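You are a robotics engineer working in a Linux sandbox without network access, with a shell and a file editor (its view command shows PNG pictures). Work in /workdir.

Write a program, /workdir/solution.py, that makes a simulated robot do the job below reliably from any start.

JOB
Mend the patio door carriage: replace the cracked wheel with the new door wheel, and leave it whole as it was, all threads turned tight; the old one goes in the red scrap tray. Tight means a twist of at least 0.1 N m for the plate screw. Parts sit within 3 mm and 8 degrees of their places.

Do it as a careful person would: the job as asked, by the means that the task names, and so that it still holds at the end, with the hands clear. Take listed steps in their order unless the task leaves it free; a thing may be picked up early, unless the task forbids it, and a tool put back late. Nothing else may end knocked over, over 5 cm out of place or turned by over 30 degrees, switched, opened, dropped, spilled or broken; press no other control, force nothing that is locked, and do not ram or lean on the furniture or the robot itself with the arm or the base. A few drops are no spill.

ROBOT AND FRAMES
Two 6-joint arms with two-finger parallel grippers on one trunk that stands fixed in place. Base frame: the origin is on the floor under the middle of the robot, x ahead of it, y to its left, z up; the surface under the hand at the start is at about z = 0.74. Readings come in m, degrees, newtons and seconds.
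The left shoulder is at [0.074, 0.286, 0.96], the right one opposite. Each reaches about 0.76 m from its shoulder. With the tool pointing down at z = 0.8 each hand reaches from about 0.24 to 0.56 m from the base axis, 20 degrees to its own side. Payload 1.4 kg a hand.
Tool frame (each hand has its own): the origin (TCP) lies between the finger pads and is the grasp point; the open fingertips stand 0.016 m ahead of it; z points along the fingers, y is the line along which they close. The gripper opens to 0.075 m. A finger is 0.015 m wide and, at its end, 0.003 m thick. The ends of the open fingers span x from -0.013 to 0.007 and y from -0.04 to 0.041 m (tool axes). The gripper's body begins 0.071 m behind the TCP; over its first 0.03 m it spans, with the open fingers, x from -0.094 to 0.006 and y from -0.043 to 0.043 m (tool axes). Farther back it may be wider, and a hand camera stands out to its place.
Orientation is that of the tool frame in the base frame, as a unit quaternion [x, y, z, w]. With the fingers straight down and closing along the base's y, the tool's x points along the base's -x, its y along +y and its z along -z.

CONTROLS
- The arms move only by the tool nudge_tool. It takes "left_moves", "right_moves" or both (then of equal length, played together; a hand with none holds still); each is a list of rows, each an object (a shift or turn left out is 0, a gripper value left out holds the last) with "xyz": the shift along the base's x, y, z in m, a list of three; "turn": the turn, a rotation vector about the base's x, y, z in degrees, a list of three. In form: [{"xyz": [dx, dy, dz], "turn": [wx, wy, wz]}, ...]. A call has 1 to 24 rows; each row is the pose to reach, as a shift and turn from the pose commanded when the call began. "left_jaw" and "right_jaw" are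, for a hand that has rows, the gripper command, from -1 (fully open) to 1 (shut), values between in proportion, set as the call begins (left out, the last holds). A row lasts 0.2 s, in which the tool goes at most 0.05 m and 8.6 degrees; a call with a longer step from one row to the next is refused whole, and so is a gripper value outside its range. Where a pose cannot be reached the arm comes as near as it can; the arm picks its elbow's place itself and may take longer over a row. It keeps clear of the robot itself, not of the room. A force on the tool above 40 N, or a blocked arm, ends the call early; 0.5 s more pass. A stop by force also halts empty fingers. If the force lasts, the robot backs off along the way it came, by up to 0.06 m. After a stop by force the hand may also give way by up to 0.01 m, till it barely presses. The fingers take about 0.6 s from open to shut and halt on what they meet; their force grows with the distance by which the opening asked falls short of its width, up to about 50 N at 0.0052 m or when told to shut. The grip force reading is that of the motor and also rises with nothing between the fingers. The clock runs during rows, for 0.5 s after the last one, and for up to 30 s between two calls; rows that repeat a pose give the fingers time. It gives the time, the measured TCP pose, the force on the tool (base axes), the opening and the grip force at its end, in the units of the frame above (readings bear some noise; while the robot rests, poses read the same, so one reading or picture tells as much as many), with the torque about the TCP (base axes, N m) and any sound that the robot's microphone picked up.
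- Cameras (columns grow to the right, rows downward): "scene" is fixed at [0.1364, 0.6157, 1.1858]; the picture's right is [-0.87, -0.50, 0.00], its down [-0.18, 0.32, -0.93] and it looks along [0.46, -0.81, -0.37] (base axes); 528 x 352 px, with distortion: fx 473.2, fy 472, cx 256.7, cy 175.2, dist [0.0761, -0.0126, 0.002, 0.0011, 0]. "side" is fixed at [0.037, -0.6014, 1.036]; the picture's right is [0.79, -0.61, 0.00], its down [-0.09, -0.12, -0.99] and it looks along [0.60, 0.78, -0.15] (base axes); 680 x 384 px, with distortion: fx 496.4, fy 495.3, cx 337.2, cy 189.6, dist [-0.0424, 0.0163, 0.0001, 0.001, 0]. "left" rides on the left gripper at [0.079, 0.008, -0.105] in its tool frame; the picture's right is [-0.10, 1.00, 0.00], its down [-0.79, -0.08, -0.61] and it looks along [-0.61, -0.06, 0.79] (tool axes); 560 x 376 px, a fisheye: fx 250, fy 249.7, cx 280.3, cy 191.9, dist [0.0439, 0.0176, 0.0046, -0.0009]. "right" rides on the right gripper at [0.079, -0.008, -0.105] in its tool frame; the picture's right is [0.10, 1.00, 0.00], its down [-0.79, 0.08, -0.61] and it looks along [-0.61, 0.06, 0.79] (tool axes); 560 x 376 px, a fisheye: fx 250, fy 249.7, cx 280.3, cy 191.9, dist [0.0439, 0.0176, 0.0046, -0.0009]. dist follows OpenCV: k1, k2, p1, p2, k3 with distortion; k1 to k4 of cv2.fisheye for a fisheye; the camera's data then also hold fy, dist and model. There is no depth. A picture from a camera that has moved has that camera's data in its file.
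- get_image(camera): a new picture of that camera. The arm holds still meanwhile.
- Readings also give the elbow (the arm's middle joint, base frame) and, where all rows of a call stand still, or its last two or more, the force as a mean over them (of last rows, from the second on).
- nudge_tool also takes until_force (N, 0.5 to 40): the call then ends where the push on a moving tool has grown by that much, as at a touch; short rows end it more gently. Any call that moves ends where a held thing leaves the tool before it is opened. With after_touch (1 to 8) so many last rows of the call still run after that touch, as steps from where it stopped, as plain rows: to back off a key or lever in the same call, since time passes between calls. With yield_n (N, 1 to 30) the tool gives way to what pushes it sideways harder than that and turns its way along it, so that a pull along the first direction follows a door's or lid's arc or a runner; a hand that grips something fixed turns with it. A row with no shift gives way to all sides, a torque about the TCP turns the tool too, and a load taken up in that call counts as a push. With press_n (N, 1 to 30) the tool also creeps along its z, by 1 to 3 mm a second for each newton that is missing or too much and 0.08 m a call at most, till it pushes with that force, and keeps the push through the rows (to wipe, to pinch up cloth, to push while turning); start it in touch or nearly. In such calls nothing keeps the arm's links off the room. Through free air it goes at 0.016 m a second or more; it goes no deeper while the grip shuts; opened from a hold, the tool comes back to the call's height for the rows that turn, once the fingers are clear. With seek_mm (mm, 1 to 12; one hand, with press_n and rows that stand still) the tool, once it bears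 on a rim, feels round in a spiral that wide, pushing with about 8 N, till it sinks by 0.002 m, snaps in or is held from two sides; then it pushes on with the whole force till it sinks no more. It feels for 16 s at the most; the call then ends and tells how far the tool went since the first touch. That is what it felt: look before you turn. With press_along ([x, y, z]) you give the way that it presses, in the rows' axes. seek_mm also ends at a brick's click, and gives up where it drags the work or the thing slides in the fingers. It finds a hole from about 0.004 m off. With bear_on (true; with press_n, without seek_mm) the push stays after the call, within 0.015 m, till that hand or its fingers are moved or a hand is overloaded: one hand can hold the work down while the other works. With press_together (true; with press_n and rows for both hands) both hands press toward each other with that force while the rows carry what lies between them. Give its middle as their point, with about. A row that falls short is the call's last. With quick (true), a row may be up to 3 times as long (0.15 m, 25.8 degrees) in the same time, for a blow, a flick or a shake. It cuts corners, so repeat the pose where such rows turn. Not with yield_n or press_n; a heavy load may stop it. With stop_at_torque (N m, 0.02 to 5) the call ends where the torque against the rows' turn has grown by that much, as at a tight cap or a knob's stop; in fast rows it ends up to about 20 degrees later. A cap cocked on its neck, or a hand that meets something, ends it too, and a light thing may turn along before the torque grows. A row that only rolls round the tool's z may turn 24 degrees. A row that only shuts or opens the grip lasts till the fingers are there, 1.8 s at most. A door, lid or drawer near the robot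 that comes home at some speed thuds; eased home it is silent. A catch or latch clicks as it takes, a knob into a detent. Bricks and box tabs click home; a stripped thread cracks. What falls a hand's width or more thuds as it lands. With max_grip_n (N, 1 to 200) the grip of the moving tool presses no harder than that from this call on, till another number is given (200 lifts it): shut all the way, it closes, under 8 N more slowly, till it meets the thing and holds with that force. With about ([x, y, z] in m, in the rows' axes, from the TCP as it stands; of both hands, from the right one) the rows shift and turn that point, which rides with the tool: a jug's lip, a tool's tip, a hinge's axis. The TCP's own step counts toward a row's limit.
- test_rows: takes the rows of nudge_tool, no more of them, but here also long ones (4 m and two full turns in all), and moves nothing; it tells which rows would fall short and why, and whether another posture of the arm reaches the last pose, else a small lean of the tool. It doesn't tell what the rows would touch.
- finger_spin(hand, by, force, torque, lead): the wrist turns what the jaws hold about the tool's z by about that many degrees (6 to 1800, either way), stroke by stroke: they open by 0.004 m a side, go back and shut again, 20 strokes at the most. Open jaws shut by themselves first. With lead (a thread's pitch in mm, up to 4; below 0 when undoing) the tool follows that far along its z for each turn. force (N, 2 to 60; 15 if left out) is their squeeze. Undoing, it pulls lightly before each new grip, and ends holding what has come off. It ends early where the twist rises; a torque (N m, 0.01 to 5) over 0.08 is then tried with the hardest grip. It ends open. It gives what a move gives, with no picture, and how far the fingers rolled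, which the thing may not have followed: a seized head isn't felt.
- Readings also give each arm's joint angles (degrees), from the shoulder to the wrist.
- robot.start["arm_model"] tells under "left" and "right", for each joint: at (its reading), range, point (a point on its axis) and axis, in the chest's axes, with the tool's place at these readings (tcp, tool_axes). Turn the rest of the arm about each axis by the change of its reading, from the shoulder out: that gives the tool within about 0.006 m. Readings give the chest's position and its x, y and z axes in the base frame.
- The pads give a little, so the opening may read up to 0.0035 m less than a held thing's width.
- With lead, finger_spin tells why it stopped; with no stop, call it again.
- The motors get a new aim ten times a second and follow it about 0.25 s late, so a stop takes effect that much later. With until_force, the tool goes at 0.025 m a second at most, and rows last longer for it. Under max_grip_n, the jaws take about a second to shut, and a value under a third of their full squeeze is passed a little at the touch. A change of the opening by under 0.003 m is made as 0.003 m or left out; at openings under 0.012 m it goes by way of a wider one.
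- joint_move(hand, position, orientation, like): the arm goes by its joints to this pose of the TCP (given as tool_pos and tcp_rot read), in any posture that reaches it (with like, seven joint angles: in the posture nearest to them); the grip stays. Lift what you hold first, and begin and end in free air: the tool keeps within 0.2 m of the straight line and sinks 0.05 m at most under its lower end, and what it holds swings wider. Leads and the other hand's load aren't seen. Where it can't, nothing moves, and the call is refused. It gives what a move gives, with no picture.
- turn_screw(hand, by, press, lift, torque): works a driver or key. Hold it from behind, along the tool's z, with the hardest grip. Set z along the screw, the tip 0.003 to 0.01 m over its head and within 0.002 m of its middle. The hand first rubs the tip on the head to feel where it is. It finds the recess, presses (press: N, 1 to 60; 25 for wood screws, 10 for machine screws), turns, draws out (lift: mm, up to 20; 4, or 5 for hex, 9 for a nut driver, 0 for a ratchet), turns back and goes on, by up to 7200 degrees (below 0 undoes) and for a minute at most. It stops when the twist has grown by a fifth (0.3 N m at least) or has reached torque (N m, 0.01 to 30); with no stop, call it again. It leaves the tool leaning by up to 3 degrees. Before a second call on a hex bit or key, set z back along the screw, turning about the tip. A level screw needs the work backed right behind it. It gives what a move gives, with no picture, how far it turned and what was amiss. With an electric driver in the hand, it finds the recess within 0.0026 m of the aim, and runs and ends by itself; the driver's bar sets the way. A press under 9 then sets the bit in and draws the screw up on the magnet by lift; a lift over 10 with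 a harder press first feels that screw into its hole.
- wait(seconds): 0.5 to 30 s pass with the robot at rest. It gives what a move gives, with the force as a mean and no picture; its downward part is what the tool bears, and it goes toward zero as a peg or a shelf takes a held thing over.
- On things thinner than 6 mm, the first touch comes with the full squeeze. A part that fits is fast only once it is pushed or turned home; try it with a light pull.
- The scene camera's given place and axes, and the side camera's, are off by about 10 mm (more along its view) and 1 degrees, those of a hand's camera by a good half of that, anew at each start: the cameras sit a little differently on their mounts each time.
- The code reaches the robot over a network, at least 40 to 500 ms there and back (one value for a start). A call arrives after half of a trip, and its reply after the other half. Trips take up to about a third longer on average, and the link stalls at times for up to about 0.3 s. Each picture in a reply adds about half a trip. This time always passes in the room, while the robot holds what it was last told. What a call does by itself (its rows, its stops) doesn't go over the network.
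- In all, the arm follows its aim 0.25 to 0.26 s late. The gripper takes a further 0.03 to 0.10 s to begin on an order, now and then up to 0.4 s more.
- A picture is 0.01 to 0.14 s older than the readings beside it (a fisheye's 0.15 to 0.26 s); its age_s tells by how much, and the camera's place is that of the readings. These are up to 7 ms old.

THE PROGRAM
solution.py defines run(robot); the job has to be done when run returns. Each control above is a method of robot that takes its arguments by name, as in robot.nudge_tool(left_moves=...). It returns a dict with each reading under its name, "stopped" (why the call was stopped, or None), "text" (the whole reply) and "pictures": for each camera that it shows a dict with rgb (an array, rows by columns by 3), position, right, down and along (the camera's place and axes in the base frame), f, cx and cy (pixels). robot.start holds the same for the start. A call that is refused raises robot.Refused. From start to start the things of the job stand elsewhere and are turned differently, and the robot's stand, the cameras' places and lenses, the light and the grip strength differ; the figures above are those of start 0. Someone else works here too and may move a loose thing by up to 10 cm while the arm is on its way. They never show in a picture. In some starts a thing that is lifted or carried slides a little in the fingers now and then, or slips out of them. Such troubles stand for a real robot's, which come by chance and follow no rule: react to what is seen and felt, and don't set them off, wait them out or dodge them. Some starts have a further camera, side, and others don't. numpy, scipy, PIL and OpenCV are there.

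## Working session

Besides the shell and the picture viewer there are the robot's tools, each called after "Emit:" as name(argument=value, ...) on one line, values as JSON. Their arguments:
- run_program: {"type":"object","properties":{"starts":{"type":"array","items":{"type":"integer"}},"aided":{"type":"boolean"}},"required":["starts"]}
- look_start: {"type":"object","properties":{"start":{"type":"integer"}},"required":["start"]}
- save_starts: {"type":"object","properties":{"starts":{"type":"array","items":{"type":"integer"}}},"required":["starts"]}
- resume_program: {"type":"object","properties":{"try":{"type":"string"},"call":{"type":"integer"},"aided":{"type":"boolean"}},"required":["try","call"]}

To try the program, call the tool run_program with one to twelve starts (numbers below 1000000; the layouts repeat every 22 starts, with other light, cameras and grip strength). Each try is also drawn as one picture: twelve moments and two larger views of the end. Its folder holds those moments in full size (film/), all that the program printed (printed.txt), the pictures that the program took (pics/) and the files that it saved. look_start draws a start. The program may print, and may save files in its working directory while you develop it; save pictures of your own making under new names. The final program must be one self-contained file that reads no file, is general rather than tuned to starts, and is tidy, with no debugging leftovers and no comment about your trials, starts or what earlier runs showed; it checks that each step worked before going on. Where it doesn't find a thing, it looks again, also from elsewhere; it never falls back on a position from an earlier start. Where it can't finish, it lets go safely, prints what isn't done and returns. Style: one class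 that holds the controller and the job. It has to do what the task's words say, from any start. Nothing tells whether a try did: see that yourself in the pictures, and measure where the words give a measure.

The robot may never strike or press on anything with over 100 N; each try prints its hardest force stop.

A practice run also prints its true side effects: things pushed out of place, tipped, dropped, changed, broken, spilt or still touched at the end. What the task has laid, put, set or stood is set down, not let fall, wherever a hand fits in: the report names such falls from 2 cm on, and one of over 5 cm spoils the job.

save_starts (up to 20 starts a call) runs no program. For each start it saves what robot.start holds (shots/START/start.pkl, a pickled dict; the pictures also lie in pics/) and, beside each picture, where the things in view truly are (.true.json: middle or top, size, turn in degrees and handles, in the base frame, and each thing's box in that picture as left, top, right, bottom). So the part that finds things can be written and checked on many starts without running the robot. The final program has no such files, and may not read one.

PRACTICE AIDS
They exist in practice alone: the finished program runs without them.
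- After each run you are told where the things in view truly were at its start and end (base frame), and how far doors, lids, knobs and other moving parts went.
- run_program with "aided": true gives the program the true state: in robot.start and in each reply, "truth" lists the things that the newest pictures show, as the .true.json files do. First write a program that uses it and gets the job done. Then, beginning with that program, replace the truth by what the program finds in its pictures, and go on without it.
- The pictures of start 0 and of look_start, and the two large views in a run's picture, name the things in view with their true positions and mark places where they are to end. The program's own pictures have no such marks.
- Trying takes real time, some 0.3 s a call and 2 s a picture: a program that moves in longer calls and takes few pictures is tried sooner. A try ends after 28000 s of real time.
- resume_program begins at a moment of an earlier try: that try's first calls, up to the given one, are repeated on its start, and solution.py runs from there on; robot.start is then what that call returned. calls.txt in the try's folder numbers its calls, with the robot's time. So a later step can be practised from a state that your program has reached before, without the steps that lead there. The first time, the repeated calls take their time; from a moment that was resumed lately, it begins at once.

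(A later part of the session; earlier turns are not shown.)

```bash
cd /workdir && cat src/e_control.py
```

```text
# ---------------------------------------------------------------- the controller and the job

HANDS = {"left": 1, "right": -1}
OPEN = 0.075
STIFFNESS = np.array([80.0, 80, 80, 10, 10, 10])
SWINGS = np.linspace(1, 0, 11) * (-1) ** np.arange(11)
WIGGLE = np.array([0.6, 0.7, -1.0, 1.2, 1.2, 1.5]) * DEG
# What is learnt about each arm: joint zeros, shift and turn of its foot, sag per joint, the camera's seat
# on the gripper, and a passing rest that fades as the arm moves on.
ZEROS, FOOT, SAG, SEAT, REST = slice(0, 6), slice(6, 12), slice(12, 16), slice(16, 22), slice(22, 28)
REST_DOUBT = spread(0.8, 0.2)
FIRST_DOUBT = np.diag(np.concatenate([
    (np.array([1.2, 1.2, 1.2, 2.5, 2.5, 3.5]) * DEG) ** 2, np.diag(spread((35, 35, 12), (0.8, 0.8, 3))),
    (np.array([0.12, 0.15, 0.5, 0.5]) * DEG) ** 2, np.diag(spread(5, 0.4)), np.diag(REST_DOUBT)]))
# High poses from which the bench is searched: x, y to the hand's own side, yaw to the other side, and pitch.
LOOKOUTS = [(0.36, 0.13, 0, 26), (0.34, 0.13, 0, 0), (0.42, 0.0, 25, 30), (0.35, 0.3, -10, 22), (0.48, 0.1, 5, 28),
            (0.33, -0.03, 45, 10), (0.3, 0.3, -20, 0)]
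# Ways to hold a flat thing, as hand and pitch, the best first.
FINE_WAYS = [("right", pitch * DEG) for pitch in (10, 16, 22)]
ALL_WAYS = [(hand, pitch * DEG) for pitch in (14, 24, 32, 38, 44, 50) for hand in ("right", "left")]
ON_BENCH = spread((5, 5, 0.01), (0.01, 0.01, 4))
# Where a part that doesn't drop over its pin is tried in turn.
SEARCH = np.array([(0, 0), (0, 0), (-1.8, 0), (0, 1.8), (1.8, 0), (0, -1.8), (-2, -2), (-2, 2), (2, 2), (2, -2)]) * MM
DRIVER_GRIP = (-0.006, 0, 0.164)
UNDO, TIGHTEN = 1, -1


def pinch(name, pitch):
    """The tool's pose, in a flat thing's frame, with the fingertips low on both its sides."""
    return hand_pose((-0.005 * np.cos(2 * pitch), 0, KINDS[name]["tips"]), 0, pitch) @ pose((-0.0055, 0, -0.016))


def bar_pinch(way, back):
    """The tool's pose, in the driver's frame, with one finger on the bar's end and the other on the handle."""
    slant = pose(rotvec=(0, 0, way * 18 * DEG))
    return hand_pose((0, 0.008, 0.1042), -90 * DEG, 100 * DEG) @ slant @ pose((0, 0, -back))


class Trouble(Exception):
    """A step went wrong; another go may mend it. lost names a thing that has to be found anew."""

    def __init__(self, what, lost=None):
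        super().__init__(what)
        self.lost = lost


class Unfinished(Exception):
    """A step could not be done."""


class CarriageMender:
    def __init__(self, robot):
        self.robot = robot
        self.arms = {hand: make_arm(robot.start, hand) for hand in HANDS}
        self.state, self.angles, self.things = {}, {}, {}
        self.note(robot.start)
        self.sent = {hand: self.reading(hand) for hand in HANDS}
        self.bias = {hand: np.zeros(6) for hand in HANDS}
        self.load = {hand: 0.0 for hand in HANDS}
        self.mount = {hand: inv(self.arms[hand]["tool"]) @ make_view(robot.start["pictures"][hand])["read"]
                      for hand in HANDS}
        self.learnt = {hand: np.zeros(len(FIRST_DOUBT)) for hand in HANDS}
        self.doubt = {hand: FIRST_DOUBT.copy() for hand in HANDS}
        self.last_angles = {hand: self.arms[hand]["home"] for hand in HANDS}
        self.bare = np.zeros(bench_grid(0, 0.01).shape[:2], bool)
        self.pin, self.screw_rise, self.screw_order = None, [0.0, 0.0], [0, 1]

    # ------------------------------------------------------------ where the hands truly are

    def reading(self, hand):
        return pose(self.state[hand + "_tool_pos"], Rotation.from_quat(self.state[hand + "_tcp_rot"]).as_rotvec())

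    def width(self, hand):
        return self.state[hand + "_width"]

    def true_tool(self, hand, angles, learnt=None):
        """The tool's true pose at these joint readings."""
        learnt = self.learnt[hand] if learnt is None else learnt
        arm = self.arms[hand]
        tool, jacobian, points = forward(arm, angles)
        weights = ((2, points[1:3].mean(0), 1.4), (3, points[2:4].mean(0), 1.0), (4, points[3], 0.4),
                   (6, apply(tool, (-0.04, 0, -0.12)), 1.0), (6, tool[:3, 3], self.load[hand] / 9.8))
        torques = np.zeros(6)
        for count, centre, mass in weights:
            lever = centre - points[:count]
            torques[:count] += 9.8 * mass * (lever[:, 0] * jacobian[4, :count] - lever[:, 1] * jacobian[3, :count])
        bent = angles + learnt[ZEROS]
        bent[1:5] += learnt[SAG] * (torques[1:5] - (9, 4.5, 0, 0))
        return moved(twist(learnt[FOOT], arm["points"][0]) @ forward(arm, bent)[0], learnt[REST])

    def seat(self, hand, learnt=None):
        """The camera's true pose in the tool's frame."""
        return moved(self.mount[hand], (self.learnt[hand] if learnt is None else learnt)[SEAT])

    def tool(self, hand):
        return self.true_tool(hand, self.angles[hand])

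    def posture(self, hand, goal):
        """The joint readings at which the tool truly stands at the goal, and the room that the joints have left."""
        wanted, angles = goal, None
        for _ in range(4):
            angles = solve(self.arms[hand], wanted, angles)[0]
            wanted = moved(forward(self.arms[hand], angles)[0], gap(goal, self.true_tool(hand, angles)))
        return solve(self.arms[hand], wanted, angles)

    def room(self, hand, *goals):
        return min(self.posture(hand, goal)[1] for goal in goals)

    def learn(self, hand, slopes, expected, step, doubt):
        """Takes in a measured twist that depends, by these slopes, on what is learnt."""
        gain = self.doubt[hand] @ slopes.T @ np.linalg.inv(expected)
        self.learnt[hand] = self.learnt[hand] + gain @ step
        self.doubt[hand] = self.doubt[hand] - gain @ (expected - doubt) @ gain.T

    # ------------------------------------------------------------ where the things are
    # A thing's pose "at" is given in the frame of what carries it, "by": a hand, another thing, or None.

    def add(self, name, at, by=None):
        self.things[name] = dict(KINDS[name], at=at, by=by)

    def frame(self, by):
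        return np.eye(4) if by is None else self.tool(by) if by in HANDS else self.where(by)

    def where(self, name):
        return self.frame(self.things[name]["by"]) @ self.things[name]["at"]

    def put(self, name, at, by):
        """Notes that a thing stands at this pose of the base frame, and what carries it."""
        self.things[name].update(at=inv(self.frame(by)) @ at, by=by)

    def held(self, hand):
        return next((name for name, thing in self.things.items() if thing["by"] == hand), None)

    def family(self, name):
        """A thing and all that rides on it."""
        return [name] + [each for child, thing in self.things.items() if thing["by"] == name
                         for each in self.family(child)]

    def whole_shape(self, name):
        back = inv(self.where(name))
        return [piece for each in self.family(name) for piece in placed(self.things[each]["shape"], back @ self.where(each))]

    # ------------------------------------------------------------ seeing

    def snap(self, hand):
        """A view from the hand's camera at rest, posed by what is learnt so far."""
        for _ in range(3):
            view = make_view(self.robot.get_image(camera=hand)["pictures"][hand])
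            read = view["read"] @ inv(self.mount[hand])
            if norm(gap(read, self.reading(hand))[:3]) < 2.5 * MM:
                break
            self.pause(0.5)
        self.angles[hand] = solve(self.arms[hand], read)[0]
        view["hand"], view["angles"] = hand, self.angles[hand]
        view["grippers"] = [(gripper_solids(round(self.width(each) / MM)), inv(self.tool(hand)) @ self.tool(each),
                             (1.5 if each == hand else 10) * MM) for each in HANDS]
        keep = np.exp(-norm(view["angles"] - self.last_angles[hand]) / (40 * DEG) - 0.05)
        fade = np.ones(len(FIRST_DOUBT))
        fade[REST] = keep
        self.learnt[hand] = self.learnt[hand] * fade
        self.doubt[hand] = self.doubt[hand] * np.outer(fade, fade)
        self.doubt[hand][REST, REST] += (1 - keep ** 2) * REST_DOUBT
        self.last_angles[hand] = view["angles"]
        self.pose_view(view)
        log_view(self, view)
        return view

    def pose_view(self, view, but=None):
        """Sets the view's pose, and lets the grippers and all known things, but one and its riders, screen it."""
        view["tool"] = self.true_tool(view["hand"], view["angles"])
        view["pose"] = view["tool"] @ self.seat(view["hand"])
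        view["screens"] = [(shape, view["tool"] @ at, margin) for shape, at, margin in view["grippers"]]
        view["screens"] += [(thing["shape"], self.where(name), -0.25 * MM) for name, thing in self.things.items()
                            if name not in (self.family(but) if but else ())]

    def view_slopes(self, view, pivot):
        """How a thing seems to move in the view, as a twist about the pivot, with what is learnt."""
        hand, slopes, here = view["hand"], [], pose(pivot)
        for nudge in 1e-6 * np.eye(len(FIRST_DOUBT)):
            learnt = self.learnt[hand] + nudge
            camera = self.true_tool(hand, view["angles"], learnt) @ self.seat(hand, learnt)
            slopes.append(gap(camera @ inv(view["pose"]) @ here, here) / -1e-6)
        return np.array(slopes).T

    def find_seat(self, view, hand):
        """Learns how the camera sits on its gripper from the outline of the fingers."""
        own = dict(view, pose=self.seat(hand), screens=[])
        slopes = -np.eye(len(FIRST_DOUBT))[SEAT]
        expected = slopes @ self.doubt[hand] @ slopes.T
        found = search([own], finger_outline(self.width(hand)), np.eye(4), expected, own["pose"][:3, 3], 4000, 8)
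        log("seat", hand, round(found["share"], 2), fmt(found["step"]))
        if found["share"] > 0.55:
            self.learn(hand, slopes, expected, found["step"], found["doubt"])
        return found["share"] > 0.55

    def sight(self, view, name, own_doubt=None, near=None):
        """Finds a thing where it is thought to be, or near another pose, and tells whether it is there.

        What the thing's own doubt doesn't account for corrects the view and what is learnt about the arm.
        """
        hand, at, shape = view["hand"], self.where(name), self.whole_shape(name)
        self.pose_view(view, name)
        pivot = at[:3, 3]
        slopes = self.view_slopes(view, pivot)
        own_doubt = np.zeros((6, 6)) if own_doubt is None else own_doubt
        expected = slopes @ self.doubt[hand] @ slopes.T + own_doubt
        found = fit([view], shape, at, expected, pivot, None if near is None else gap(near, at), (3, 2.5, 2, 1.5, 1.5))
        if near is None and (found["share"] < 0.6 or np.trace(expected[:3, :3]) > (3 * MM) ** 2):
            found = max(found, search([view], shape, at, expected * 2, pivot), key=lambda each: each["share"])
        good = found["share"] > 0.42 and found["count"] > (15 if own_doubt.any() else 40)
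        log("sight", hand, name, round(found["share"], 2), int(found["count"]), fmt(found["step"]), round(found["surprise"], 1))
        if good:
            if found["step"] @ np.linalg.solve(expected, found["step"]) > 30 and not own_doubt.any():
                jump = np.linalg.solve(slopes[:, REST], found["step"])
                self.doubt[hand][REST, REST] += np.outer(jump, jump) + REST_DOUBT
                expected = slopes @ self.doubt[hand] @ slopes.T
            found = fit([view], shape, at, expected / 3, pivot, found["step"], (1.5, 1.5))
            self.learn(hand, slopes, expected, found["step"], found["doubt"] * 3)
            self.put(name, moved(at, own_doubt @ np.linalg.solve(expected, found["step"])), self.things[name]["by"])
        self.pose_view(view)
        return good

    def refine(self, views, name, doubt, pivot=None, widen=(1,)):
        """Finds a thing in views whose poses are trusted, and tells whether it is there."""
        at, shape, best = self.where(name), self.whole_shape(name), None
        for view in views:
            self.pose_view(view, name)
        for factor in widen:
            found = search(views, shape, at, doubt * factor ** 2, pivot, 500 * factor)
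            best = found if best is None or found["share"] > best["share"] + 0.08 else best
            if best["share"] > 0.65:
                break
        good = best["share"] > 0.42 and best["count"] > 15
        log("refine", name, len(views), round(best["share"], 2), int(best["count"]), fmt(best["step"]), factor)
        if good:
            self.put(name, best["at"], self.things[name]["by"])
        return good

    def look(self, hand):
        """A view that is set right by the carriage, as far as it shows that."""
        view = self.snap(hand)
        if self.edges_shown(view, "stand") > 90:
            self.sight(view, "stand")
        return view

    def edges_shown(self, view, name):
        """How many of a thing's edge points the view ought to show."""
        self.pose_view(view, name)
        return len(visible_edges(view, self.whole_shape(name), self.where(name))[0])

    def find_body(self, view):
        """The carriage has a little play in its stand."""
        self.pose_view(view, "body")
        found = fit([view], self.whole_shape("body"), self.where("body"), spread((0.5, 0.5, 0.01), (0.01, 0.01, 0.2)),
                    reaches=(2, 1.5, 1.5))
        log("body", round(found["share"], 2), int(found["count"]), fmt(gap(found["at"], self.where("stand"))))
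        if found["share"] > 0.42 and found["count"] > 40 and norm(gap(found["at"], self.where("stand"))[:3]) < 2.5 * MM:
            self.put("body", found["at"], "stand")
        self.pose_view(view)

    def find_held(self, view):
        """Finds how a thing sits in the hand whose camera took the view: it can slide and turn between the pads."""
        name = self.held(view["hand"])
        self.pose_view(view)
        axes = np.kron(np.eye(2), view["tool"][:3, :3])
        doubt = axes @ spread((1.2, 0.5, 1.0), (0.3, 1.0, 0.4)) @ axes.T
        return self.refine([view], name, doubt, view["tool"][:3, 3], (1, 5))

    def spot(self, views, name):
        """Searches all of the views for a thing. Returns the pose at which it seems to stand, or None."""
        shape, best, most = self.whole_shape(name), None, 0.0
        doubt = spread((12, 12, 15), (3, 3, 5)) if name == "stand" else spread((7, 7, 2), (0.5, 0.5, 6))
        doubt[1, 1] *= 16 if name == "leaflet" else 1
        for view in views:
            self.pose_view(view, name)
            starts = guesses(view, KINDS[name])
            starts += [at @ standing((0, 0, 0), 90 * DEG) for at in starts[:1] if name in ("tray", "block")]
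            for found in (search([view], shape, at, doubt) for at in starts):
                part = found["count"] / max(1, len(visible_edges(dict(view, screens=[]), shape, found["at"])[0]))
                merit = found["share"] * np.sqrt(part) * found["count"] / (found["count"] + 15)
                log("spot", name, round(found["share"], 2), int(found["count"]), round(merit, 2), found["at"][:3, 3], round(heading(found["at"]) / DEG))
                if found["share"] > 0.5 and merit > max(most, 0.3):
                    best, most = found["at"], merit
            if most > 0.55:
                break
        return best

    def lookouts(self, hand):
        """Goes from one look-out to the next."""
        self.make_way(hand)
        for x, y, yaw, pitch in LOOKOUTS:
            self.travel(hand, hand_pose((x, y * HANDS[hand], 1.04), -yaw * HANDS[hand] * DEG, pitch * DEG))
            yield

    def find(self, name, hand="right", views=()):
        """Finds a thing anywhere on the bench: in the given views, or else from the look-outs."""
        if name == "driver":
            self.things[name].update(at=pose((0, 0, BLOCK_FLOOR)), by="block")
            name = "block"
        for some in chain([views], ([self.look(hand)] for _ in self.lookouts(hand))):
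            seems = self.spot(some, name)
            if seems is not None:
                self.put(name, upright(seems, BENCH), None)
                return
        raise Unfinished(f"the {name} is nowhere to be seen")

    # ------------------------------------------------------------ moving

    def note(self, reply):
        """Takes in a reply. The joint readings tell a tool's turn better than its own reading does."""
        self.state = reply
        for hand, arm in self.arms.items():
            angles = np.radians(reply[hand + "_joint angles"])[arm["used"]]
            tool, jacobian, _ = forward(arm, angles)
            error = gap(self.reading(hand), tool) * (1, 1, 1, 0.25, 0.25, 0.25)
            self.angles[hand] = angles + np.linalg.solve(jacobian.T @ jacobian + 1e-6 * np.eye(6), jacobian.T @ error)

    def pause(self, seconds):
        self.note(self.robot.wait(seconds=seconds))

    def command(self, hand, angles):
        """The pose to ask for so that the soft joints come to these angles under their load."""
        give = forward(self.arms[hand], angles)[1][2] / STIFFNESS
        return forward(self.arms[hand], angles + self.bias[hand] + self.load[hand] * give)[0]

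    def play(self, hand, poses, **options):
        """Sends poses, one a row, and leaves out those just out of reach. Returns why the arm stopped early, or None."""
        while poses:
            steps = [gap(each, self.sent[hand]) for each in poses[:24]]
            if norm(steps[0][:3]) > 0.05 or norm(steps[0][3:]) > 8.5 * DEG:
                return "out of reach"
            rows = [{"xyz": step[:3].tolist(), "turn": np.degrees(step[3:]).tolist()} for step in steps]
            self.note(self.robot.nudge_tool(**{hand + "_moves": rows}, **options))
            short = re.search(r"out of reach.*?row (\d+)", self.state["text"])
            self.sent[hand] = self.command(hand, self.angles[hand]) if short else poses[len(rows) - 1]
            poses = poses[max(int(short[1]), 1) if short else len(rows):]
            log_play(self, hand, rows, options)
            if self.state["stopped"]:
                self.sent = {each: self.reading(each) for each in HANDS}
                return self.state["stopped"]
        return None

    def move(self, hand, *goals, stride=0.035, load=None, wiggle=0.0):
        """Takes the tool along straight lines through true poses, and returns the joint angles that it aimed at.

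        load is the weight that the hand is to bear from now on; below 0 it presses down. A wiggle shakes every
        joint less and less at the end, so that friction leaves none of them off its aim.
        """
        self.load[hand] = self.load[hand] if load is None else load
        rows = [self.sent[hand]]
        for goal in goals:
            angles = self.posture(hand, goal)[0]
            start, step = rows[-1], gap(self.command(hand, angles), rows[-1])
            count = int(np.ceil(1.3 * max(norm(step[:3]) / stride, norm(step[3:]) / (6 * DEG), 1e-6)))
            parts = np.arange(1, count + 1) / count
            rows += [moved(start, step * part) for part in parts - 0.3 * np.sin(2 * np.pi * parts) / (2 * np.pi)]
        rows += [self.command(hand, angles + wiggle * WIGGLE * part) for part in SWINGS] if wiggle else []
        stopped = self.play(hand, rows[1:] + rows[-1:])
        name = self.held(hand)
        if name and self.width(hand) < KINDS[name]["width"] - 8 * MM:
            self.release(hand, None)
            raise Trouble(f"the {name} slipped out of the fingers", name)
        if stopped:
            raise Trouble(f"the arm stopped early: {stopped}")
        return angles

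    def settle(self, hand, *goals, wiggle=0.8):
        """Moves in free air and comes to rest as exactly as it can."""
        angles = self.move(hand, *goals, wiggle=wiggle)
        self.bias[hand] = self.bias[hand] + 0.5 * (angles - self.angles[hand]).clip(-2 * DEG, 2 * DEG)

    def align(self, hand, goal, point=(0, 0, 0), within=0.7 * MM):
        """Settles the tool till a point of it is, seen from above, where the goal has it."""
        for _ in range(6):
            miss = apply(self.tool(hand), point) - apply(goal, point)
            log("   align", np.round(miss / MM, 1))
            if norm(miss * (1, 1, 0.4)) < within:
                return
            self.settle(hand, goal)
        if norm(miss * (1, 1, 0.4)) > within + 3 * MM:
            raise Trouble("the hand doesn't get to its place")

    def sink(self, hand, goal, stride=0.006):
        """Goes down to a goal without shaking, and makes up for what friction holds the joints back."""
        aim = goal
        for _ in range(3):
            self.move(hand, aim, stride=stride)
            lag = gap(goal, self.tool(hand))
            log("   sink", fmt(lag))
            if lag[2] > -MM or norm(gap(aim, goal)[:3]) > 6 * MM:
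                return
            aim = moved(aim, 0.7 * lag)

    def clearance(self, hand, goal, width, but=None):
        """How far the hand, its forearm and its load would stay from the bench and all things but one."""
        points, wants = gripper_points(round(width / MM))
        wrist = apply(goal, (-0.044, 0, -0.24))
        forearm = wrist + np.arange(0, 0.25, 0.03)[:, None] * unit(self.arms[hand]["points"][1] - wrist)
        points, wants = np.vstack([apply(goal, points), forearm]), np.append(wants, np.full(len(forearm), 0.05))
        name = self.held(hand)
        if name and name != but:
            load = apply(goal @ self.things[name]["at"], outer_points(self.things[name]["shape"]))
            points, wants = np.vstack([points, load]), np.append(wants, np.zeros(len(load)))
        gaps = [distance(points, thing["shape"], self.where(each)) for each, thing in self.things.items()
                if each not in (name, but)]
        return (np.min(gaps + [points[:, 2] - BENCH], 0) - wants).min()

    def within_reach(self, hand, goal):
        """The goal, drawn toward the shoulder if the arm is too short for it."""
        inward = unit((self.arms[hand]["points"][0] - goal[:3, 3]) * (1, 1, 0))
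        for _ in range(8):
            if self.room(hand, goal) > 0:
                break
            goal = pose(0.008 * inward) @ goal
        return goal

    def travel(self, hand, goal, exactly=False):
        """Goes up, across and down to the goal, as low as what is in the way allows."""
        here, routes = self.tool(hand), []
        for lift in (0, 0.02, 0.04, 0.07, 0.1, 0.14, 0.19, 0.25):
            top = min(max(here[2, 3], goal[2, 3]) + lift, 1.1)
            a, b = (self.within_reach(hand, raised(end, top - end[2, 3])) for end in (here, goal))
            parts = np.linspace(0, 1, 3 + int(norm(gap(b, a)[:3]) / 0.02))
            least = min(self.clearance(hand, moved(a, gap(b, a) * part), self.width(hand)) for part in parts)
            routes.append((least, [a, b, goal]))
            if least > 0.014:
                break
        least, route = max(routes, key=lambda each: each[0])
        log("travel", hand, goal[:3, 3], "lift", lift, "least", round(least / MM))
        route = [end for end, after in zip(route, route[1:]) if min(norm(gap(end, each)) for each in (here, after)) > MM]
        (self.settle if exactly else self.move)(hand, *route, goal)

    def make_way(self, hand):
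        """Parks the other hand to its own side."""
        other = next(each for each in HANDS if each != hand)
        rest = hand_pose((0.29, 0.34 * HANDS[other], 1.03), -15 * DEG * HANDS[other], 15 * DEG)
        if norm(gap(rest, self.tool(other))[:3]) > 0.06:
            self.travel(other, rest)

    def grip(self, hand, width, force=200):
        """Sets the jaws to an opening, or with 0 shuts them with this force. Returns the opening."""
        rows = [self.sent[hand]] * (3 if width else 7)
        self.play(hand, rows, max_grip_n=force, **{hand + "_jaw": float(1 - 2 * min(width, OPEN) / OPEN)})
        return self.width(hand)

    def release(self, hand, by, spare=0.014):
        """Opens the hand. What it held is carried by something else from now on."""
        name = self.held(hand)
        self.put(name, self.where(name), by)
        self.load[hand] = 0.0
        self.grip(hand, KINDS[name]["width"] + spare)
```

```bash
cd /workdir && sed -n 1,260p src/f_job.py
```

```text
    # ------------------------------------------------------------ getting to know the bench

    def calibrate(self, hand, poses):
        """Learns how the arm differs from its readings by looking at the carriage from several sides."""
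        for _ in self.lookouts(hand):
            view = self.snap(hand)
            seems = self.spot([view], "stand")
            if seems is not None and hand == "right":
                self.put("stand", upright(seems, BENCH), None)
            if seems is not None and self.sight(view, "stand", near=seems):
                break
        else:
            raise Unfinished("the carriage is nowhere to be seen")
        views = [view]
        for xyz, yaw, pitch in poses:
            goal = self.where("stand") @ hand_pose(xyz, yaw * DEG, pitch * DEG)
            self.travel(hand, self.within_reach(hand, goal))
            views.append(self.look(hand))
        return views

    def survey(self):
        """Finds the carriage and the other things, and sets both arms right."""
        for hand in HANDS:
            view = make_view(self.robot.start["pictures"][hand])
            for _ in self.lookouts(hand) if not self.find_seat(view, hand) else ():
                if self.find_seat(self.snap(hand), hand):
                    break
        far = standing((2, 0, 0))
        self.add("stand", far)
        self.add("body", np.eye(4), "stand")
        self.add("plate", pose((0, 0, PLATE_SEAT)), "body")
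        for pin, wheel, spacer in zip(PINS, ("good wheel", "cracked wheel"), ("other spacer", "spacer")):
            self.add(wheel, pose((*pin, WHEEL_SEAT)), "body")
            self.add(spacer, pose((*pin, SPACER_SEAT)), "body")
        views = self.calibrate("right", [((-0.17, -0.03, 0.29), 0, 0), ((-0.05, 0.04, 0.27), 30, 25)])
        for name in ("block", "tray", "new wheel", "leaflet"):
            self.add(name, far)
        self.add("driver", pose((0, 0, BLOCK_FLOOR)), "block")
        for name in ("block", "tray", "new wheel"):
            self.find(name, views=views)
        seems = self.spot(views, "leaflet")
        if seems is not None:
            self.put("leaflet", upright(seems, BENCH), None)
        grid = bench_grid(0, 0.01)
        for view in views:
            self.pose_view(view)
            self.bare |= in_sight(view, grid) & (colours(view, grid)["grey"] > 0.5)
        for xyz, yaw, pitch in (((-0.05, -0.02, 0.12), 40, 10), ((-0.06, -0.02, 0.13), -10, 35)):
            self.travel("right", self.where("stand") @ hand_pose(xyz, yaw * DEG, pitch * DEG))
            view = self.look("right")
        self.tell_wheels(view)
        self.calibrate("left", [((-0.1, 0.12, 0.16), -45, 55)])

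    def tell_wheels(self, view):
        """The cracked wheel has yellowed. Notes which of the two pins it is on."""
        rim = circle(0, 0, 0.013, 0.0215, 60)["edges"][:, :3]
        rim = rim[rim[:, 0] < -0.012]
        good, cracked = (colours(view, apply(self.where(name), rim))["yellow"].mean()
                         for name in ("good wheel", "cracked wheel"))
        log("yellow", good, cracked)
        if good > cracked:
            for a, b in (("good wheel", "cracked wheel"), ("other spacer", "spacer")):
                self.things[a]["at"], self.things[b]["at"] = self.things[b]["at"], self.things[a]["at"]
        self.pin = self.things["cracked wheel"]["at"][:2, 3]

    def free_spots(self, name, near):
        """Bare places on the bench with room for a thing and the fingers round it, the nearest first."""
        grid, out = bench_grid(0, 0.01), []
        points = outer_points(KINDS[name]["shape"])
        places = grid[8:36:2, 10:-10:2].reshape(-1, 3)
        for xyz in places[np.argsort(norm(places[:, :2] - near[:2]))]:
            at = standing(xyz, heading(self.where("stand")))
            covered = apply(at, points)
            cells = np.round((covered[:, :2] - grid[0, 0, :2]) / 0.01).astype(int).clip(0, np.array(self.bare.shape) - 1)
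            if (self.bare[tuple(cells.T)].mean() > 0.9 and all(norm(xyz - each[:3, 3]) > 0.03 for each in out)
                    and all(distance(covered, thing["shape"], self.where(each)).min() > 0.035
                            for each, thing in self.things.items() if each != name)):
                out.append(at)
            if len(out) == 12:
                break
        return out

    # ------------------------------------------------------------ carrying flat things

    def reach_for(self, hand, name, at, grip, margin=MM):
        """The thing's pose at a place, turned, if it is round, so that the hand has room to grip it; or None."""
        away = at[:3, 3] - self.arms[hand]["points"][0]
        easiest = heading(self.where("stand")) if at[2, 3] > BENCH + 0.01 else np.arctan2(away[1], away[0])
        turns = np.array(sorted(range(-70, 71, 10), key=abs)) * DEG
        for yaw in [heading(at)] if name == "plate" else easiest + turns:
            goal = standing(at[:3, 3], yaw) @ grip
            if self.clearance(hand, raised(goal, 0.006), KINDS[name]["width"] + 0.016, name) > margin:
                room = self.room(hand, goal, raised(goal, 0.05))
                if room > 2:
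                    return standing(at[:3, 3], yaw)
                if room < -25:
                    break
        return None

    def plan(self, name, ways, targets):
        """The best of the ways to hold a thing with which it can be both taken and brought to one of the targets."""
        for margin in (5 * MM, MM):
            for hand, pitch in ways:
                places = (self.reach_for(hand, name, at, pinch(name, pitch), margin) for at in [self.where(name)] + targets)
                if next(places) is not None and any(place is not None for place in places):
                    return hand, pitch
        return None

    def best_place(self, hand, name, targets, grip):
        """The first of the targets at which the hand has ample room, or else just enough."""
        places = (self.reach_for(hand, name, at, grip, margin) for margin in (5 * MM, MM) for at in targets)
        return next((place for place in places if place is not None), None)

    def take(self, name, hand, pitch):
        kind, grip, seated = KINDS[name], pinch(name, pitch), self.things[name]["by"] == "body"
        self.make_way(hand)
        self.grip(hand, kind["width"] + 0.016)
        for height in (0.05, 0.024, None):
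            place = self.best_place(hand, name, [self.where(name)], grip)
            if place is None:
                raise Trouble(f"there is no room to grip the {name}")
            if height:
                self.travel(hand, raised(place @ grip, height), exactly=True)
                view = self.look(hand)
                if seated:
                    self.find_body(view)
                elif not self.sight(view, name, ON_BENCH):
                    raise Trouble(f"the {name} is not where it was", name)
        goal = place @ grip
        self.align(hand, raised(goal, 0.022), (0, 0, 0.016), 1.2 * MM)
        self.sink(hand, goal)
        log_truth(self, "at the " + name, fmt(gap(self.tool(hand), goal)))
        if abs(self.grip(hand, 0, kind["squeeze"]) - kind["width"]) > 3.5 * MM:
            self.grip(hand, kind["width"] + 0.016)
            raise Trouble(f"the fingers missed the {name}", None if seated else name)
        self.put(name, place, hand)
        self.things[name]["at"][1, 3] = 0
        self.things[name]["way"] = hand, pitch
        rise = BENCH + PIN_TOP + 0.015 - place[2, 3] if seated else 0.025
        self.move(hand, goal, raised(goal, rise), stride=0.007, load=kind["weight"])
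        log_truth(self, "lifted " + name, fmt(gap(self.tool(hand), raised(goal, rise))))
        if not self.find_held(self.look(hand)):
            print(f"The {name} is felt in the hand, but hard to see.")

    def carry(self, name, ways, targets):
        """Takes a thing up. Returns the hand, and a target that it can bring the thing to.

        Where no one grip will do for both ends, the thing is laid down in front of the robot and taken anew.
        """
        middle = np.array([0.39, 0.02])
        for _ in range(2):
            if self.things[name]["by"] not in HANDS:
                way = self.plan(name, ways, targets) or self.plan(name, ALL_WAYS, self.free_spots(name, middle))
                log("plan", name, way)
                if way is None:
                    raise Unfinished(f"the {name} is out of reach")
                self.take(name, *way)
            hand, pitch = self.things[name]["way"]
            place = self.best_place(hand, name, targets if (hand, pitch) in ways else [], pinch(name, pitch))
            if place is not None:
                return hand, place
            self.lay_aside(name, middle)
        raise Unfinished(f"the {name} can't be brought to its place")

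    def lay(self, hand, place, on=None):
        """Sets down what the hand holds, on the bench or in the tray, and sees that it lies there."""
        name = self.held(hand)
        self.travel(hand, raised(place, 0.04) @ inv(self.things[name]["at"]), exactly=True)
        view = self.look(hand)
        self.find_held(view)
        if on:
            inside = inv(self.where(on)) @ place
            if not self.sight(view, on, ON_BENCH):
                raise Trouble(f"the {on} is not where it was", on)
            place = self.where(on) @ inside
        goal = place @ inv(self.things[name]["at"])
        self.align(hand, raised(goal, 0.035), within=2.5 * MM)
        self.sink(hand, goal, 0.008)
        self.move(hand, raised(goal, -0.002), load=0.0)
        log_truth(self, "laid " + name, fmt(gap(self.tool(hand), goal)))
        self.release(hand, on)
        self.put(name, upright(self.where(name), place[2, 3]), on)
        self.move(hand, raised(goal, 0.05), stride=0.012)
        if not self.sight(self.look(hand), name, ON_BENCH):
            raise Trouble(f"the {name} doesn't lie where it was put", name)

    def lay_aside(self, name, near):
        """Lays a thing on a free spot of the bench."""
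        spots = self.free_spots(name, near)
        if self.things[name]["by"] not in HANDS:
            way = self.plan(name, FINE_WAYS, spots)
            if way is None:
                raise Unfinished(f"there is no place to lay the {name}")
            self.take(name, *way)
        hand, pitch = self.things[name]["way"]
        place = self.best_place(hand, name, spots, pinch(name, pitch))
        if place is None:
            raise Unfinished(f"there is no place to lay the {name}")
        self.lay(hand, place)

    def take_off(self, name, offset):
        """Takes a part off the carriage and lays it near this place in the carriage's frame."""
        if self.things[name]["by"] is not None:
            self.lay_aside(name, apply(self.where("stand"), offset))

    def scrap(self, name):
        places = [self.where("tray") @ pose((0, y, TRAY_FLOOR)) for y in (0, -0.015, 0.015)]
        self.lay(*self.carry(name, ALL_WAYS, places), on="tray")

    def slip_on(self, name, seat_height):
        """Slips a part over its pin, or the plate over both, and sees that it sits on its seat."""
        seat = pose((*((0, 0) if name == "plate" else self.pin), seat_height))
        hand, place = self.carry(name, FINE_WAYS, [self.where("body") @ seat])
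        turn, weight = heading(place) - heading(self.where("body")), KINDS[name]["weight"]

        def goal(height, aside=(0, 0)):
            return self.where("body") @ standing((*(seat[:2, 3] + aside), height), turn) @ inv(self.things[name]["at"])

        def height():
            return (inv(self.where("body")) @ self.where(name))[2, 3]

        self.travel(hand, goal(PIN_TOP + 0.022), exactly=True)
        for hover in (0.012, 0.005):
            view = self.look(hand)
            self.find_body(view)
            if not self.find_held(view):
                raise Trouble(f"the {name} can't be made out in the hand")
            self.align(hand, goal(PIN_TOP + hover), self.things[name]["at"][:3, 3], hover / 6)
        log_truth(self, "over the pin")
        for count, aside in enumerate(SEARCH):
            self.move(hand, goal(PIN_TOP - 0.003, aside), stride=0.003, load=weight - min(0.4 * count, 0.8), wiggle=0.6)
            log_truth(self, "seeking")
            if height() < PIN_TOP - 0.0025:
                break
        else:
            raise Trouble(f"the {name} doesn't find the pin")
        for push, wiggle in ((1.5, 0), (3, 0.3), (6, 0.4), (12, 0.4)):
            self.move(hand, goal(seat_height), stride=0.005, load=weight - push, wiggle=wiggle)
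            log_truth(self, "pushed", self.state[hand + "_wrist_force"])
            if height() < seat_height + 0.7 * MM:
                break
        if height() > seat_height + 2.5 * MM:
            raise Trouble(f"the {name} doesn't go down over the pin")
        self.move(hand, goal(seat_height), load=0.0)
        above = raised(goal(seat_height), 0.06)
        self.release(hand, "body", 0.012)
        self.things[name]["at"] = seat
        self.move(hand, above, stride=0.008)
        view = self.look(hand)
        self.find_body(view)
        seen = self.refine([view], name, spread(1.0, 1.0))
        miss = gap(self.things[name]["at"], seat)
        log_truth(self, "seated " + name, fmt(miss))
        if not seen or norm(miss[:3]) > 2 * MM:
            raise Trouble(f"the {name} doesn't sit on its seat", None if seen else name)
        self.things[name]["at"] = seat

    # ------------------------------------------------------------ the driver
```

```bash
cd /workdir && sed -n '261,$p' src/f_job.py; cat tools/debug_tail.py tools/build.sh exp/full.py
```

```text
    def over_screw(self, index, height, grip):
        """The tool's pose for the driver's tip at this height over a screw, turned the way the arm reaches it."""
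        away = apply(self.where("body"), (*SCREWS[index], 0)) - self.arms["right"]["points"][0]
        return standing(apply(self.where("body"), (*SCREWS[index], height)), 0.8 * np.arctan2(away[1], away[0])) @ grip

    def driver_grip(self):
        """The grip with the least pitch at which the arm reaches both the block and the screws."""
        for pitch in np.arange(28, 51, 2) * DEG:
            grip = hand_pose(DRIVER_GRIP, 0, pitch)
            goals = [raised(self.where("driver") @ grip, height) for height in (0, BLOCK_TOP + 0.012)]
            if self.room("right", *goals, *(self.over_screw(index, 0.08, grip) for index in (0, 1))) > 1:
                return grip
        raise Unfinished("the driver is out of reach")

    def see_driver(self, back):
        """Looks at the driver in its block, with the hand this far from gripping it."""
        self.travel("right", self.where("driver") @ pose(back) @ self.driver_grip(), exactly=True)
        view = self.look("right")
        if not self.sight(view, "block", ON_BENCH):
            raise Trouble("the block is not where it was", "block")
        if not self.refine([view], "driver", spread((1, 1, 0.3), (0.7, 0.7, 3)), widen=(1, 3)):
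            raise Trouble("the driver is not seen in its block")

    def take_driver(self):
        if self.held("right") == "driver":
            return
        self.make_way("right")
        self.grip("right", OPEN)
        for back in ((-0.11, 0, 0.03), (-0.055, 0, 0.02)):
            self.see_driver(back)
        goal = self.where("driver") @ self.driver_grip()
        self.settle("right", goal, wiggle=0.6)
        if abs(self.grip("right", 0) - KINDS["driver"]["width"]) > 3 * MM:
            self.grip("right", OPEN)
            self.move("right", goal @ pose((0, 0, -0.06)))
            raise Trouble("the fingers missed the driver", "block")
        self.put("driver", self.where("driver"), "right")
        here = self.tool("right")
        self.move("right", here, self.within_reach("right", raised(here, BLOCK_TOP + 0.012)), stride=0.012,
                  load=KINDS["driver"]["weight"])
        log_truth(self, "lifted driver")

    def side_pose(self, point):
        """A pose from which the left hand's camera sees the driver from the side, with its tip at this point."""
        for away in (0.11, 0.15, 0.2, 0.25, 0.3, 0.35):
            for yaw in (-75, -62, -50):
                goal = standing((*point[:2], 0.9), yaw * DEG) @ hand_pose((-away, 0, 0), 0, 55 * DEG)
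                if self.room("left", goal) > 2:
                    return goal
        return None

    def watch_driver(self, work):
        """Returns the place of the held driver's tip in the frame of the work, as both hands' cameras see it."""
        goal = self.side_pose(self.where("driver")[:3, 3])
        if goal is not None and norm(gap(goal, self.tool("left"))[:3]) > 0.06:
            self.travel("left", goal)
        views = [self.look(hand) for hand in HANDS]
        for view, doubt in zip(views, (ON_BENCH / 4, None)):
            if work == "block" and self.edges_shown(view, work) > 40:
                self.sight(view, work, doubt)
        if not self.refine(views, "driver", spread(2, 1), self.tool("right")[:3, 3], (1, 3)):
            raise Trouble("the driver can't be made out in the hand")
        log_truth(self, "watched")
        return (inv(self.where(work)) @ self.where("driver"))[:3, 3]

    def stow_driver(self):
        def goal(height, back=0.0):
            return self.where("block") @ pose((-back, 0, height)) @ inv(self.things["driver"]["at"])

        if self.held("right") == "driver":
            self.make_way("right")
            self.travel("right", self.within_reach("right", goal(BLOCK_TOP + 0.02, 0.07)), exactly=True)
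            view = self.look("right")
            self.find_held(view)
            if not self.sight(view, "block", ON_BENCH):
                raise Trouble("the block is not where it was", "block")
            self.travel("right", self.within_reach("right", goal(BLOCK_TOP + 0.016)), exactly=True)
            self.watch_driver("block")
            self.align("right", goal(BLOCK_TOP + 0.006), self.things["driver"]["at"][:3, 3], 1.2 * MM)
            self.move("right", goal(BLOCK_TOP - 0.016), stride=0.006)
            tip = self.watch_driver("block")
            log("in the block", np.round(tip / MM, 1))
            if tip[2] > BLOCK_TOP - 0.006 or norm(tip[:2]) > 0.007:
                raise Trouble("the driver doesn't go into its hole")
            self.make_way("right")
            self.move("right", goal(BLOCK_FLOOR + 0.002), stride=0.012)
            self.move("right", goal(BLOCK_FLOOR), load=0.0)
            here = self.tool("right")
            self.release("right", "block", OPEN)
            self.things["driver"]["at"] = standing((0, 0, BLOCK_FLOOR), heading(self.things["driver"]["at"]))
            self.move("right", here @ pose((0, 0, -0.035)))
        self.see_driver((-0.09, 0, 0.04))
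        log_truth(self, "stowed")

    def bar_shows(self, view):
        """Which way the bar is set, by the coloured end that stands far out; 0 if neither does."""
        ends = apply(self.where("driver"), [[(side * x, 0.004, 0.1025) for x in (0.0235, 0.025, 0.0265)] for side in (-1, 1)])
        red, green = (colours(view, end)[colour].mean() for end, colour in zip(ends, ("red", "green")))
        log("bar", red, green)
        return 0 if abs(red - green) < 0.3 else UNDO if green > red else TIGHTEN

    def set_bar(self, way):
        """The left hand squeezes the driver's bar over: red end in to undo, green end in to tighten."""
        self.take_driver()
        driver = self.things["driver"]
        shown = standing((0.43, -0.03, 1.03), 20 * DEG) @ pose(rotvec=(25 * DEG, 0, 0)) @ pose((0, 0, -DRIVER_GRIP[2]))
        self.travel("right", shown @ inv(driver["at"]), exactly=True)
        self.find_held(self.snap("right"))
        in_hand, driver["shape"] = driver["at"], driver_shape()
        self.grip("left", OPEN)
        self.move("left", self.where("driver") @ bar_pinch(way, 0.13))
        try:
            for force in (6, 15, 30, None):
                self.settle("left", self.where("driver") @ bar_pinch(way, 0.05))
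                view = self.snap("left")
                if not self.refine([view], "driver", spread(3, 1.5), self.tool("right")[:3, 3], (1, 3)):
                    raise Trouble("the left hand can't make out the driver")
                if self.bar_shows(view) == way:
                    driver["shape"] = driver_shape(way * BAR_TRAVEL)
                    return
                if force:
                    self.align("left", self.where("driver") @ bar_pinch(way, 0.045), within=1.5 * MM)
                    self.move("left", self.where("driver") @ bar_pinch(way, 0), stride=0.01)
                    log_truth(self, "at the bar")
                    self.grip("left", 0, force)
                    log_truth(self, "pinched", self.width("left"))
                    self.grip("left", OPEN)
                    self.move("left", self.where("driver") @ bar_pinch(way, 0.04), stride=0.015)
            raise Trouble("the bar doesn't go over")
        finally:
            self.move("left", self.where("driver") @ bar_pinch(way, 0.13))
            driver["at"] = in_hand
            self.make_way("right")

    def bit_goal(self, index, height, back=0.0, turn=0.0):
        """The tool's pose for the bit at this height over where it sits in a tight screw."""
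        grip = standing((-back, 0, 0), turn) @ inv(self.things["driver"]["at"])
        return self.over_screw(index, HEAD_TOP - RECESS + height, grip)

    def bit(self, index):
        """How far the bit is from where it sits in a tight screw."""
        return (inv(self.where("body")) @ self.where("driver"))[:3, 3] - (*SCREWS[index], HEAD_TOP - RECESS)

    def set_bit(self, index):
        """Sets the bit lightly in a screw's recess."""
        rise = self.screw_rise[index]
        self.make_way("right")
        self.travel("right", self.bit_goal(index, 0.032, 0.06), exactly=True)
        view = self.look("right")
        self.find_body(view)
        self.find_held(view)
        self.travel("right", self.bit_goal(index, rise + 0.016), exactly=True)
        for within in (1.2 * MM, 0.8 * MM):
            self.watch_driver("body")
            self.align("right", self.bit_goal(index, rise + 0.0065), self.things["driver"]["at"][:3, 3], within)
        log_truth(self, "over the screw")
        self.move("right", self.bit_goal(index, rise - 0.0005), stride=0.003)
        log_truth(self, "down")
        self.move("right", self.bit_goal(index, rise), load=KINDS["driver"]["weight"] - 2.5)
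        log_truth(self, "set in")
        self.watch_driver("body")
        if norm(self.bit(index)[:2]) > 2.2 * MM:
            raise Trouble("the bit missed the recess")

    def draw_bit(self, index, way):
        """Takes the bit out of a screw. After tightening it is wedged till the twist is taken off it."""
        height = self.bit(index)[2]
        for turn in (4, 2, 6, 0, 8) if way == TIGHTEN else (0,):
            self.move("right", self.bit_goal(index, height, turn=turn * DEG), load=KINDS["driver"]["weight"] - 1)
            self.move("right", self.bit_goal(index, height + 0.008, turn=turn * DEG), stride=0.004,
                      load=KINDS["driver"]["weight"], wiggle=0.5 if way == TIGHTEN else 0)
            log_truth(self, "drawn", turn, self.state["right_torque"], self.state["right_wrist_force"])
            if self.bit(index)[2] > height + 0.004:
                break
        self.move("right", self.bit_goal(index, 0.03), stride=0.008)

    def turn_screw(self, index, way):
        """Presses on a screw, which makes the driver run, till the screw is out of its thread or the clutch trips."""
        self.set_bit(index)
        self.move("right", self.bit_goal(index, THREAD / 2), load=KINDS["driver"]["weight"] - 14)
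        track, tripped, steady = [], False, False
        while len(track) < 20 and not tripped and not steady:
            track.append(self.bit(index))
            log_truth(self, "running", self.state["right_torque"], self.state["right_wrist_force"])
            tripped = way == TIGHTEN and "click" in self.state["text"]
            steady = len(track) > 5 and np.ptp(track[-4 if way == UNDO else -6:], axis=0).max() < 0.6 * MM
            if norm((track[-1] - track[0])[:2]) > 3 * MM:
                break
            self.pause(0.5)
        tight = tripped or self.state["right_torque"][2] > 0.15
        self.move("right", self.bit_goal(index, track[-1][2] + 0.001), load=KINDS["driver"]["weight"] - 2)
        try:
            self.watch_driver("body")
            end = self.bit(index)
            log_truth(self, "eased", np.round(end / MM, 1), tripped, steady, tight)
        finally:
            self.draw_bit(index, way)
        log_truth(self, "off the screw")
        done = steady and end[2] > 0.6 * THREAD if way == UNDO else tight and end[2] < 0.4 * THREAD
        if not done or norm(end[:2]) > 2.7 * MM:
            raise Trouble("the screw didn't go all the way")
        self.screw_rise[index] = THREAD if way == UNDO else 0.0

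    def turn_screws(self, way):
        """Undoes or tightens both screws. After trouble with one of them, the other comes first."""
        self.take_driver()
        for index in list(self.screw_order):
            if (self.screw_rise[index] > 0) == (way == TIGHTEN):
                self.screw_order = [1 - index, index]
                self.turn_screw(index, way)
        self.screw_order = [0, 1]

    # ------------------------------------------------------------ the job

    def take_stock(self):
        """Looks whether the loose things still stand where they did."""
        next(self.lookouts("right"))
        view = self.look("right")
        for name in ("block", "tray", "new wheel"):
            if self.edges_shown(view, name) > 40 and not self.sight(view, name, ON_BENCH):
                self.find(name, views=[view])

    def back_off(self):
        """Lifts both hands off the work."""
        for hand in HANDS:
            name, here = self.held(hand), self.tool(hand)
            self.load[hand] = KINDS[name]["weight"] if name else 0.0
            if (self.where(name) if name else here)[2, 3] < BENCH + 0.08:
                self.move(hand, here, self.within_reach(hand, raised(here, 0.035)), stride=0.01)

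    def park(self):
        for hand in HANDS:
            self.make_way(hand)

    def attempt(self, step, *arguments):
        trouble = None
        for _ in range(6):
            try:
                if trouble:
                    self.back_off()
                    if trouble.lost:
                        self.find(trouble.lost, "left" if self.held("left") else "right")
                return step(*arguments)
            except Trouble as error:
                print(f"Trying again: {error}.")
                trouble = error
        raise Unfinished(str(trouble))

    def steps(self):
        return [("find the carriage and the things round it", self.survey),
                ("set the driver to undo", self.set_bar, UNDO),
                ("undo the plate's screws", self.turn_screws, UNDO),
                ("put the driver down", self.stow_driver),
                ("look over the bench", self.take_stock),
                ("take the plate off", self.take_off, "plate", (-0.12, -0.02, 0)),
                ("take the spacer off", self.take_off, "spacer", (-0.1, 0.13, 0)),
                ("scrap the cracked wheel", self.scrap, "cracked wheel"),
                ("fit the new wheel", self.slip_on, "new wheel", WHEEL_SEAT),
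                ("fit the spacer", self.slip_on, "spacer", SPACER_SEAT),
                ("fit the plate", self.slip_on, "plate", PLATE_SEAT),
                ("set the driver to tighten", self.set_bar, TIGHTEN),
                ("tighten the plate's screws", self.turn_screws, TIGHTEN),
                ("put the driver back", self.stow_driver),
                ("take the hands away", self.park)]

    def let_go(self):
        """Puts down whatever the hands hold, as well as can be, and takes them away."""
        steps = [(self.back_off,)]
        for name in filter(None, map(self.held, HANDS)):
            steps.append((self.stow_driver,) if name == "driver" else (self.lay_aside, name, self.where(name)[:3, 3]))
        for step in steps + [(self.park,)]:
            try:
                self.attempt(*step)
            except (Unfinished, self.robot.Refused) as error:
                print(f"While letting go: {error}.")

    def work(self):
        steps = self.steps()
        for count, (_, *step) in enumerate(steps):
            try:
                self.attempt(*step)
            except (Unfinished, self.robot.Refused) as error:
                print(f"Stopping: {error}. Not done: {', '.join(each[0] for each in steps[count:-1])}.")
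                self.let_go()
                return
        print("The carriage is mended.")


def run(robot):
    CarriageMender(robot).work()


import pickle, base64, zlib, traceback, time
np.set_printoptions(precision=4,suppress=True,linewidth=200)
def fmt(g): return np.round(np.r_[g[:3]/MM,g[3:]/DEG],1).tolist()
_log=open('log.txt','w')
def log(*a): print(*a,file=_log,flush=True)
_print=print
def print(*a,**k):
    _print(*a,**k)
    if 'file' not in k: log('PRINT',*a)
class Counted:
    def __init__(s,robot,n=0): s.r=robot; s.n=n; s.start=robot.start; s.Refused=robot.Refused; s.last=robot.start; s.truth=robot.start.get('truth',[])
    def __getattr__(s,k):
        f=getattr(s.r,k)
        def g(**a):
            out=f(**a); s.n+=1; s.last=out; s.truth=out.get('truth',[])
            return out
        return g
def _state(m): 
    d={k:v for k,v in m.__dict__.items() if k not in('robot',)}
    d['state']={k:v for k,v in d['state'].items() if k!='pictures'}
    d['things']={n:{k:v for k,v in t.items() if k in('at','by','way') or (n,k)==('driver','shape')} for n,t in d['things'].items()}
    return d
def checkpoint(m,name):
    pickle.dump((m.robot.n,_state(m)),open(f'ck_{name}.pkl','wb')); log('=== checkpoint',name,'call',m.robot.n,'clock',m.state['clock'],'cpu',round(time.process_time()))
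def restore(robot):
    n,d=pickle.loads(zlib.decompress(base64.b64decode(CK)))
    m=CarriageMender.__new__(CarriageMender); m.__dict__.update(d); m.robot=Counted(robot,n)
    m.things={n:dict(KINDS[n],**t) for n,t in m.things.items()}
    m.__dict__.setdefault('screw_rise',[0.0,0.0])
    return m
def log_view(m,view):
    log('snap',view['hand'],'v_%d'%m.robot.n)
    pickle.dump(({k:v for k,v in view.items() if k not in('edge maps','image','screens')},_state(m)),open(f'v_{m.robot.n}.pkl','wb'))
def tail(m):
    import re
    L=[l for l in m.state['text'].split('\n') if not re.match(r'(clock|left_|right_|chest |(left|right) joints allow)',l)]
    return ' '.join(L)[:200]
def log_play(m,hand,rows,options):
    log('      play',m.robot.n,hand,len(rows),fmt(gap(m.command(hand,m.angles[hand]),m.sent[hand])),m.state[hand+'_wrist_force'],m.width(hand),m.state['stopped'] or '',options or '',tail(m))
def log_truth(m,what,*a):
    est=''
    for h in HANDS:
        n=m.held(h)
        if n: est+=f' {n}@{np.round(apply(inv(m.where("body")),m.where(n)[:3,3])/MM,1).tolist()}'
    log('>>',what,*a,est,tail(m))
    T=m.robot.truth
    b=[t for t in T if t['name']=='carriage body']
    if b: m.body_truth=np.array(b[0]['centre'][:2]+[BENCH])
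    o=getattr(m,'body_truth',np.zeros(3))
    skip=('leaflet','red scrap tray','electric cross screwdriver')
    if T: log('      T',' | '.join(f"{t['name'][-7:] if t['name'][:3]!='way' else 'bar'} {np.round((np.array(t.get('pivot',t.get('centre')))-o)/MM).astype(int).tolist()} {t.get('tilt',t.get('now'))}" for t in T if t['name'] not in skip and 'centre' in t))
def develop(robot,first=None,last=99):
    if 'CK' in globals(): m=restore(robot); first=m.next_step if first is None else first
    else:
        m=CarriageMender(Counted(robot)); first=0
    try:
        for i,(what,*step) in list(enumerate(m.steps()))[first:last]:
            log('#####',i,what); m.attempt(*step); m.next_step=i+1; checkpoint(m,'%02d'%(i+1))
            if i==0:
                for n in ('stand','block','tray','new wheel','leaflet'): log(n,m.where(n)[:3,3],round(heading(m.where(n))/DEG))
    except Exception as e:
        print(traceback.format_exc()[-400:] if not isinstance(e,Unfinished) else 'Unfinished: %s'%e)
    return m
#!/bin/bash
# usage: build.sh experiment.py [checkpoint.pkl]
cd /workdir; cat src/[a-y]_*.py tools/debug_tail.py "$1" > solution.py
if [ -n "$2" ]; then python3 - "$2" >> solution.py <<'EOP'
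import sys,zlib,base64,pickle
b=open(sys.argv[1],'rb').read()
print("\nCK=%r"%base64.b64encode(zlib.compress(b)))
print('resume at call',pickle.loads(b)[0],file=sys.stderr)
EOP
fi
python3 -m py_compile solution.py
def run(robot):
    develop(robot,None,LAST)
LAST=16
```

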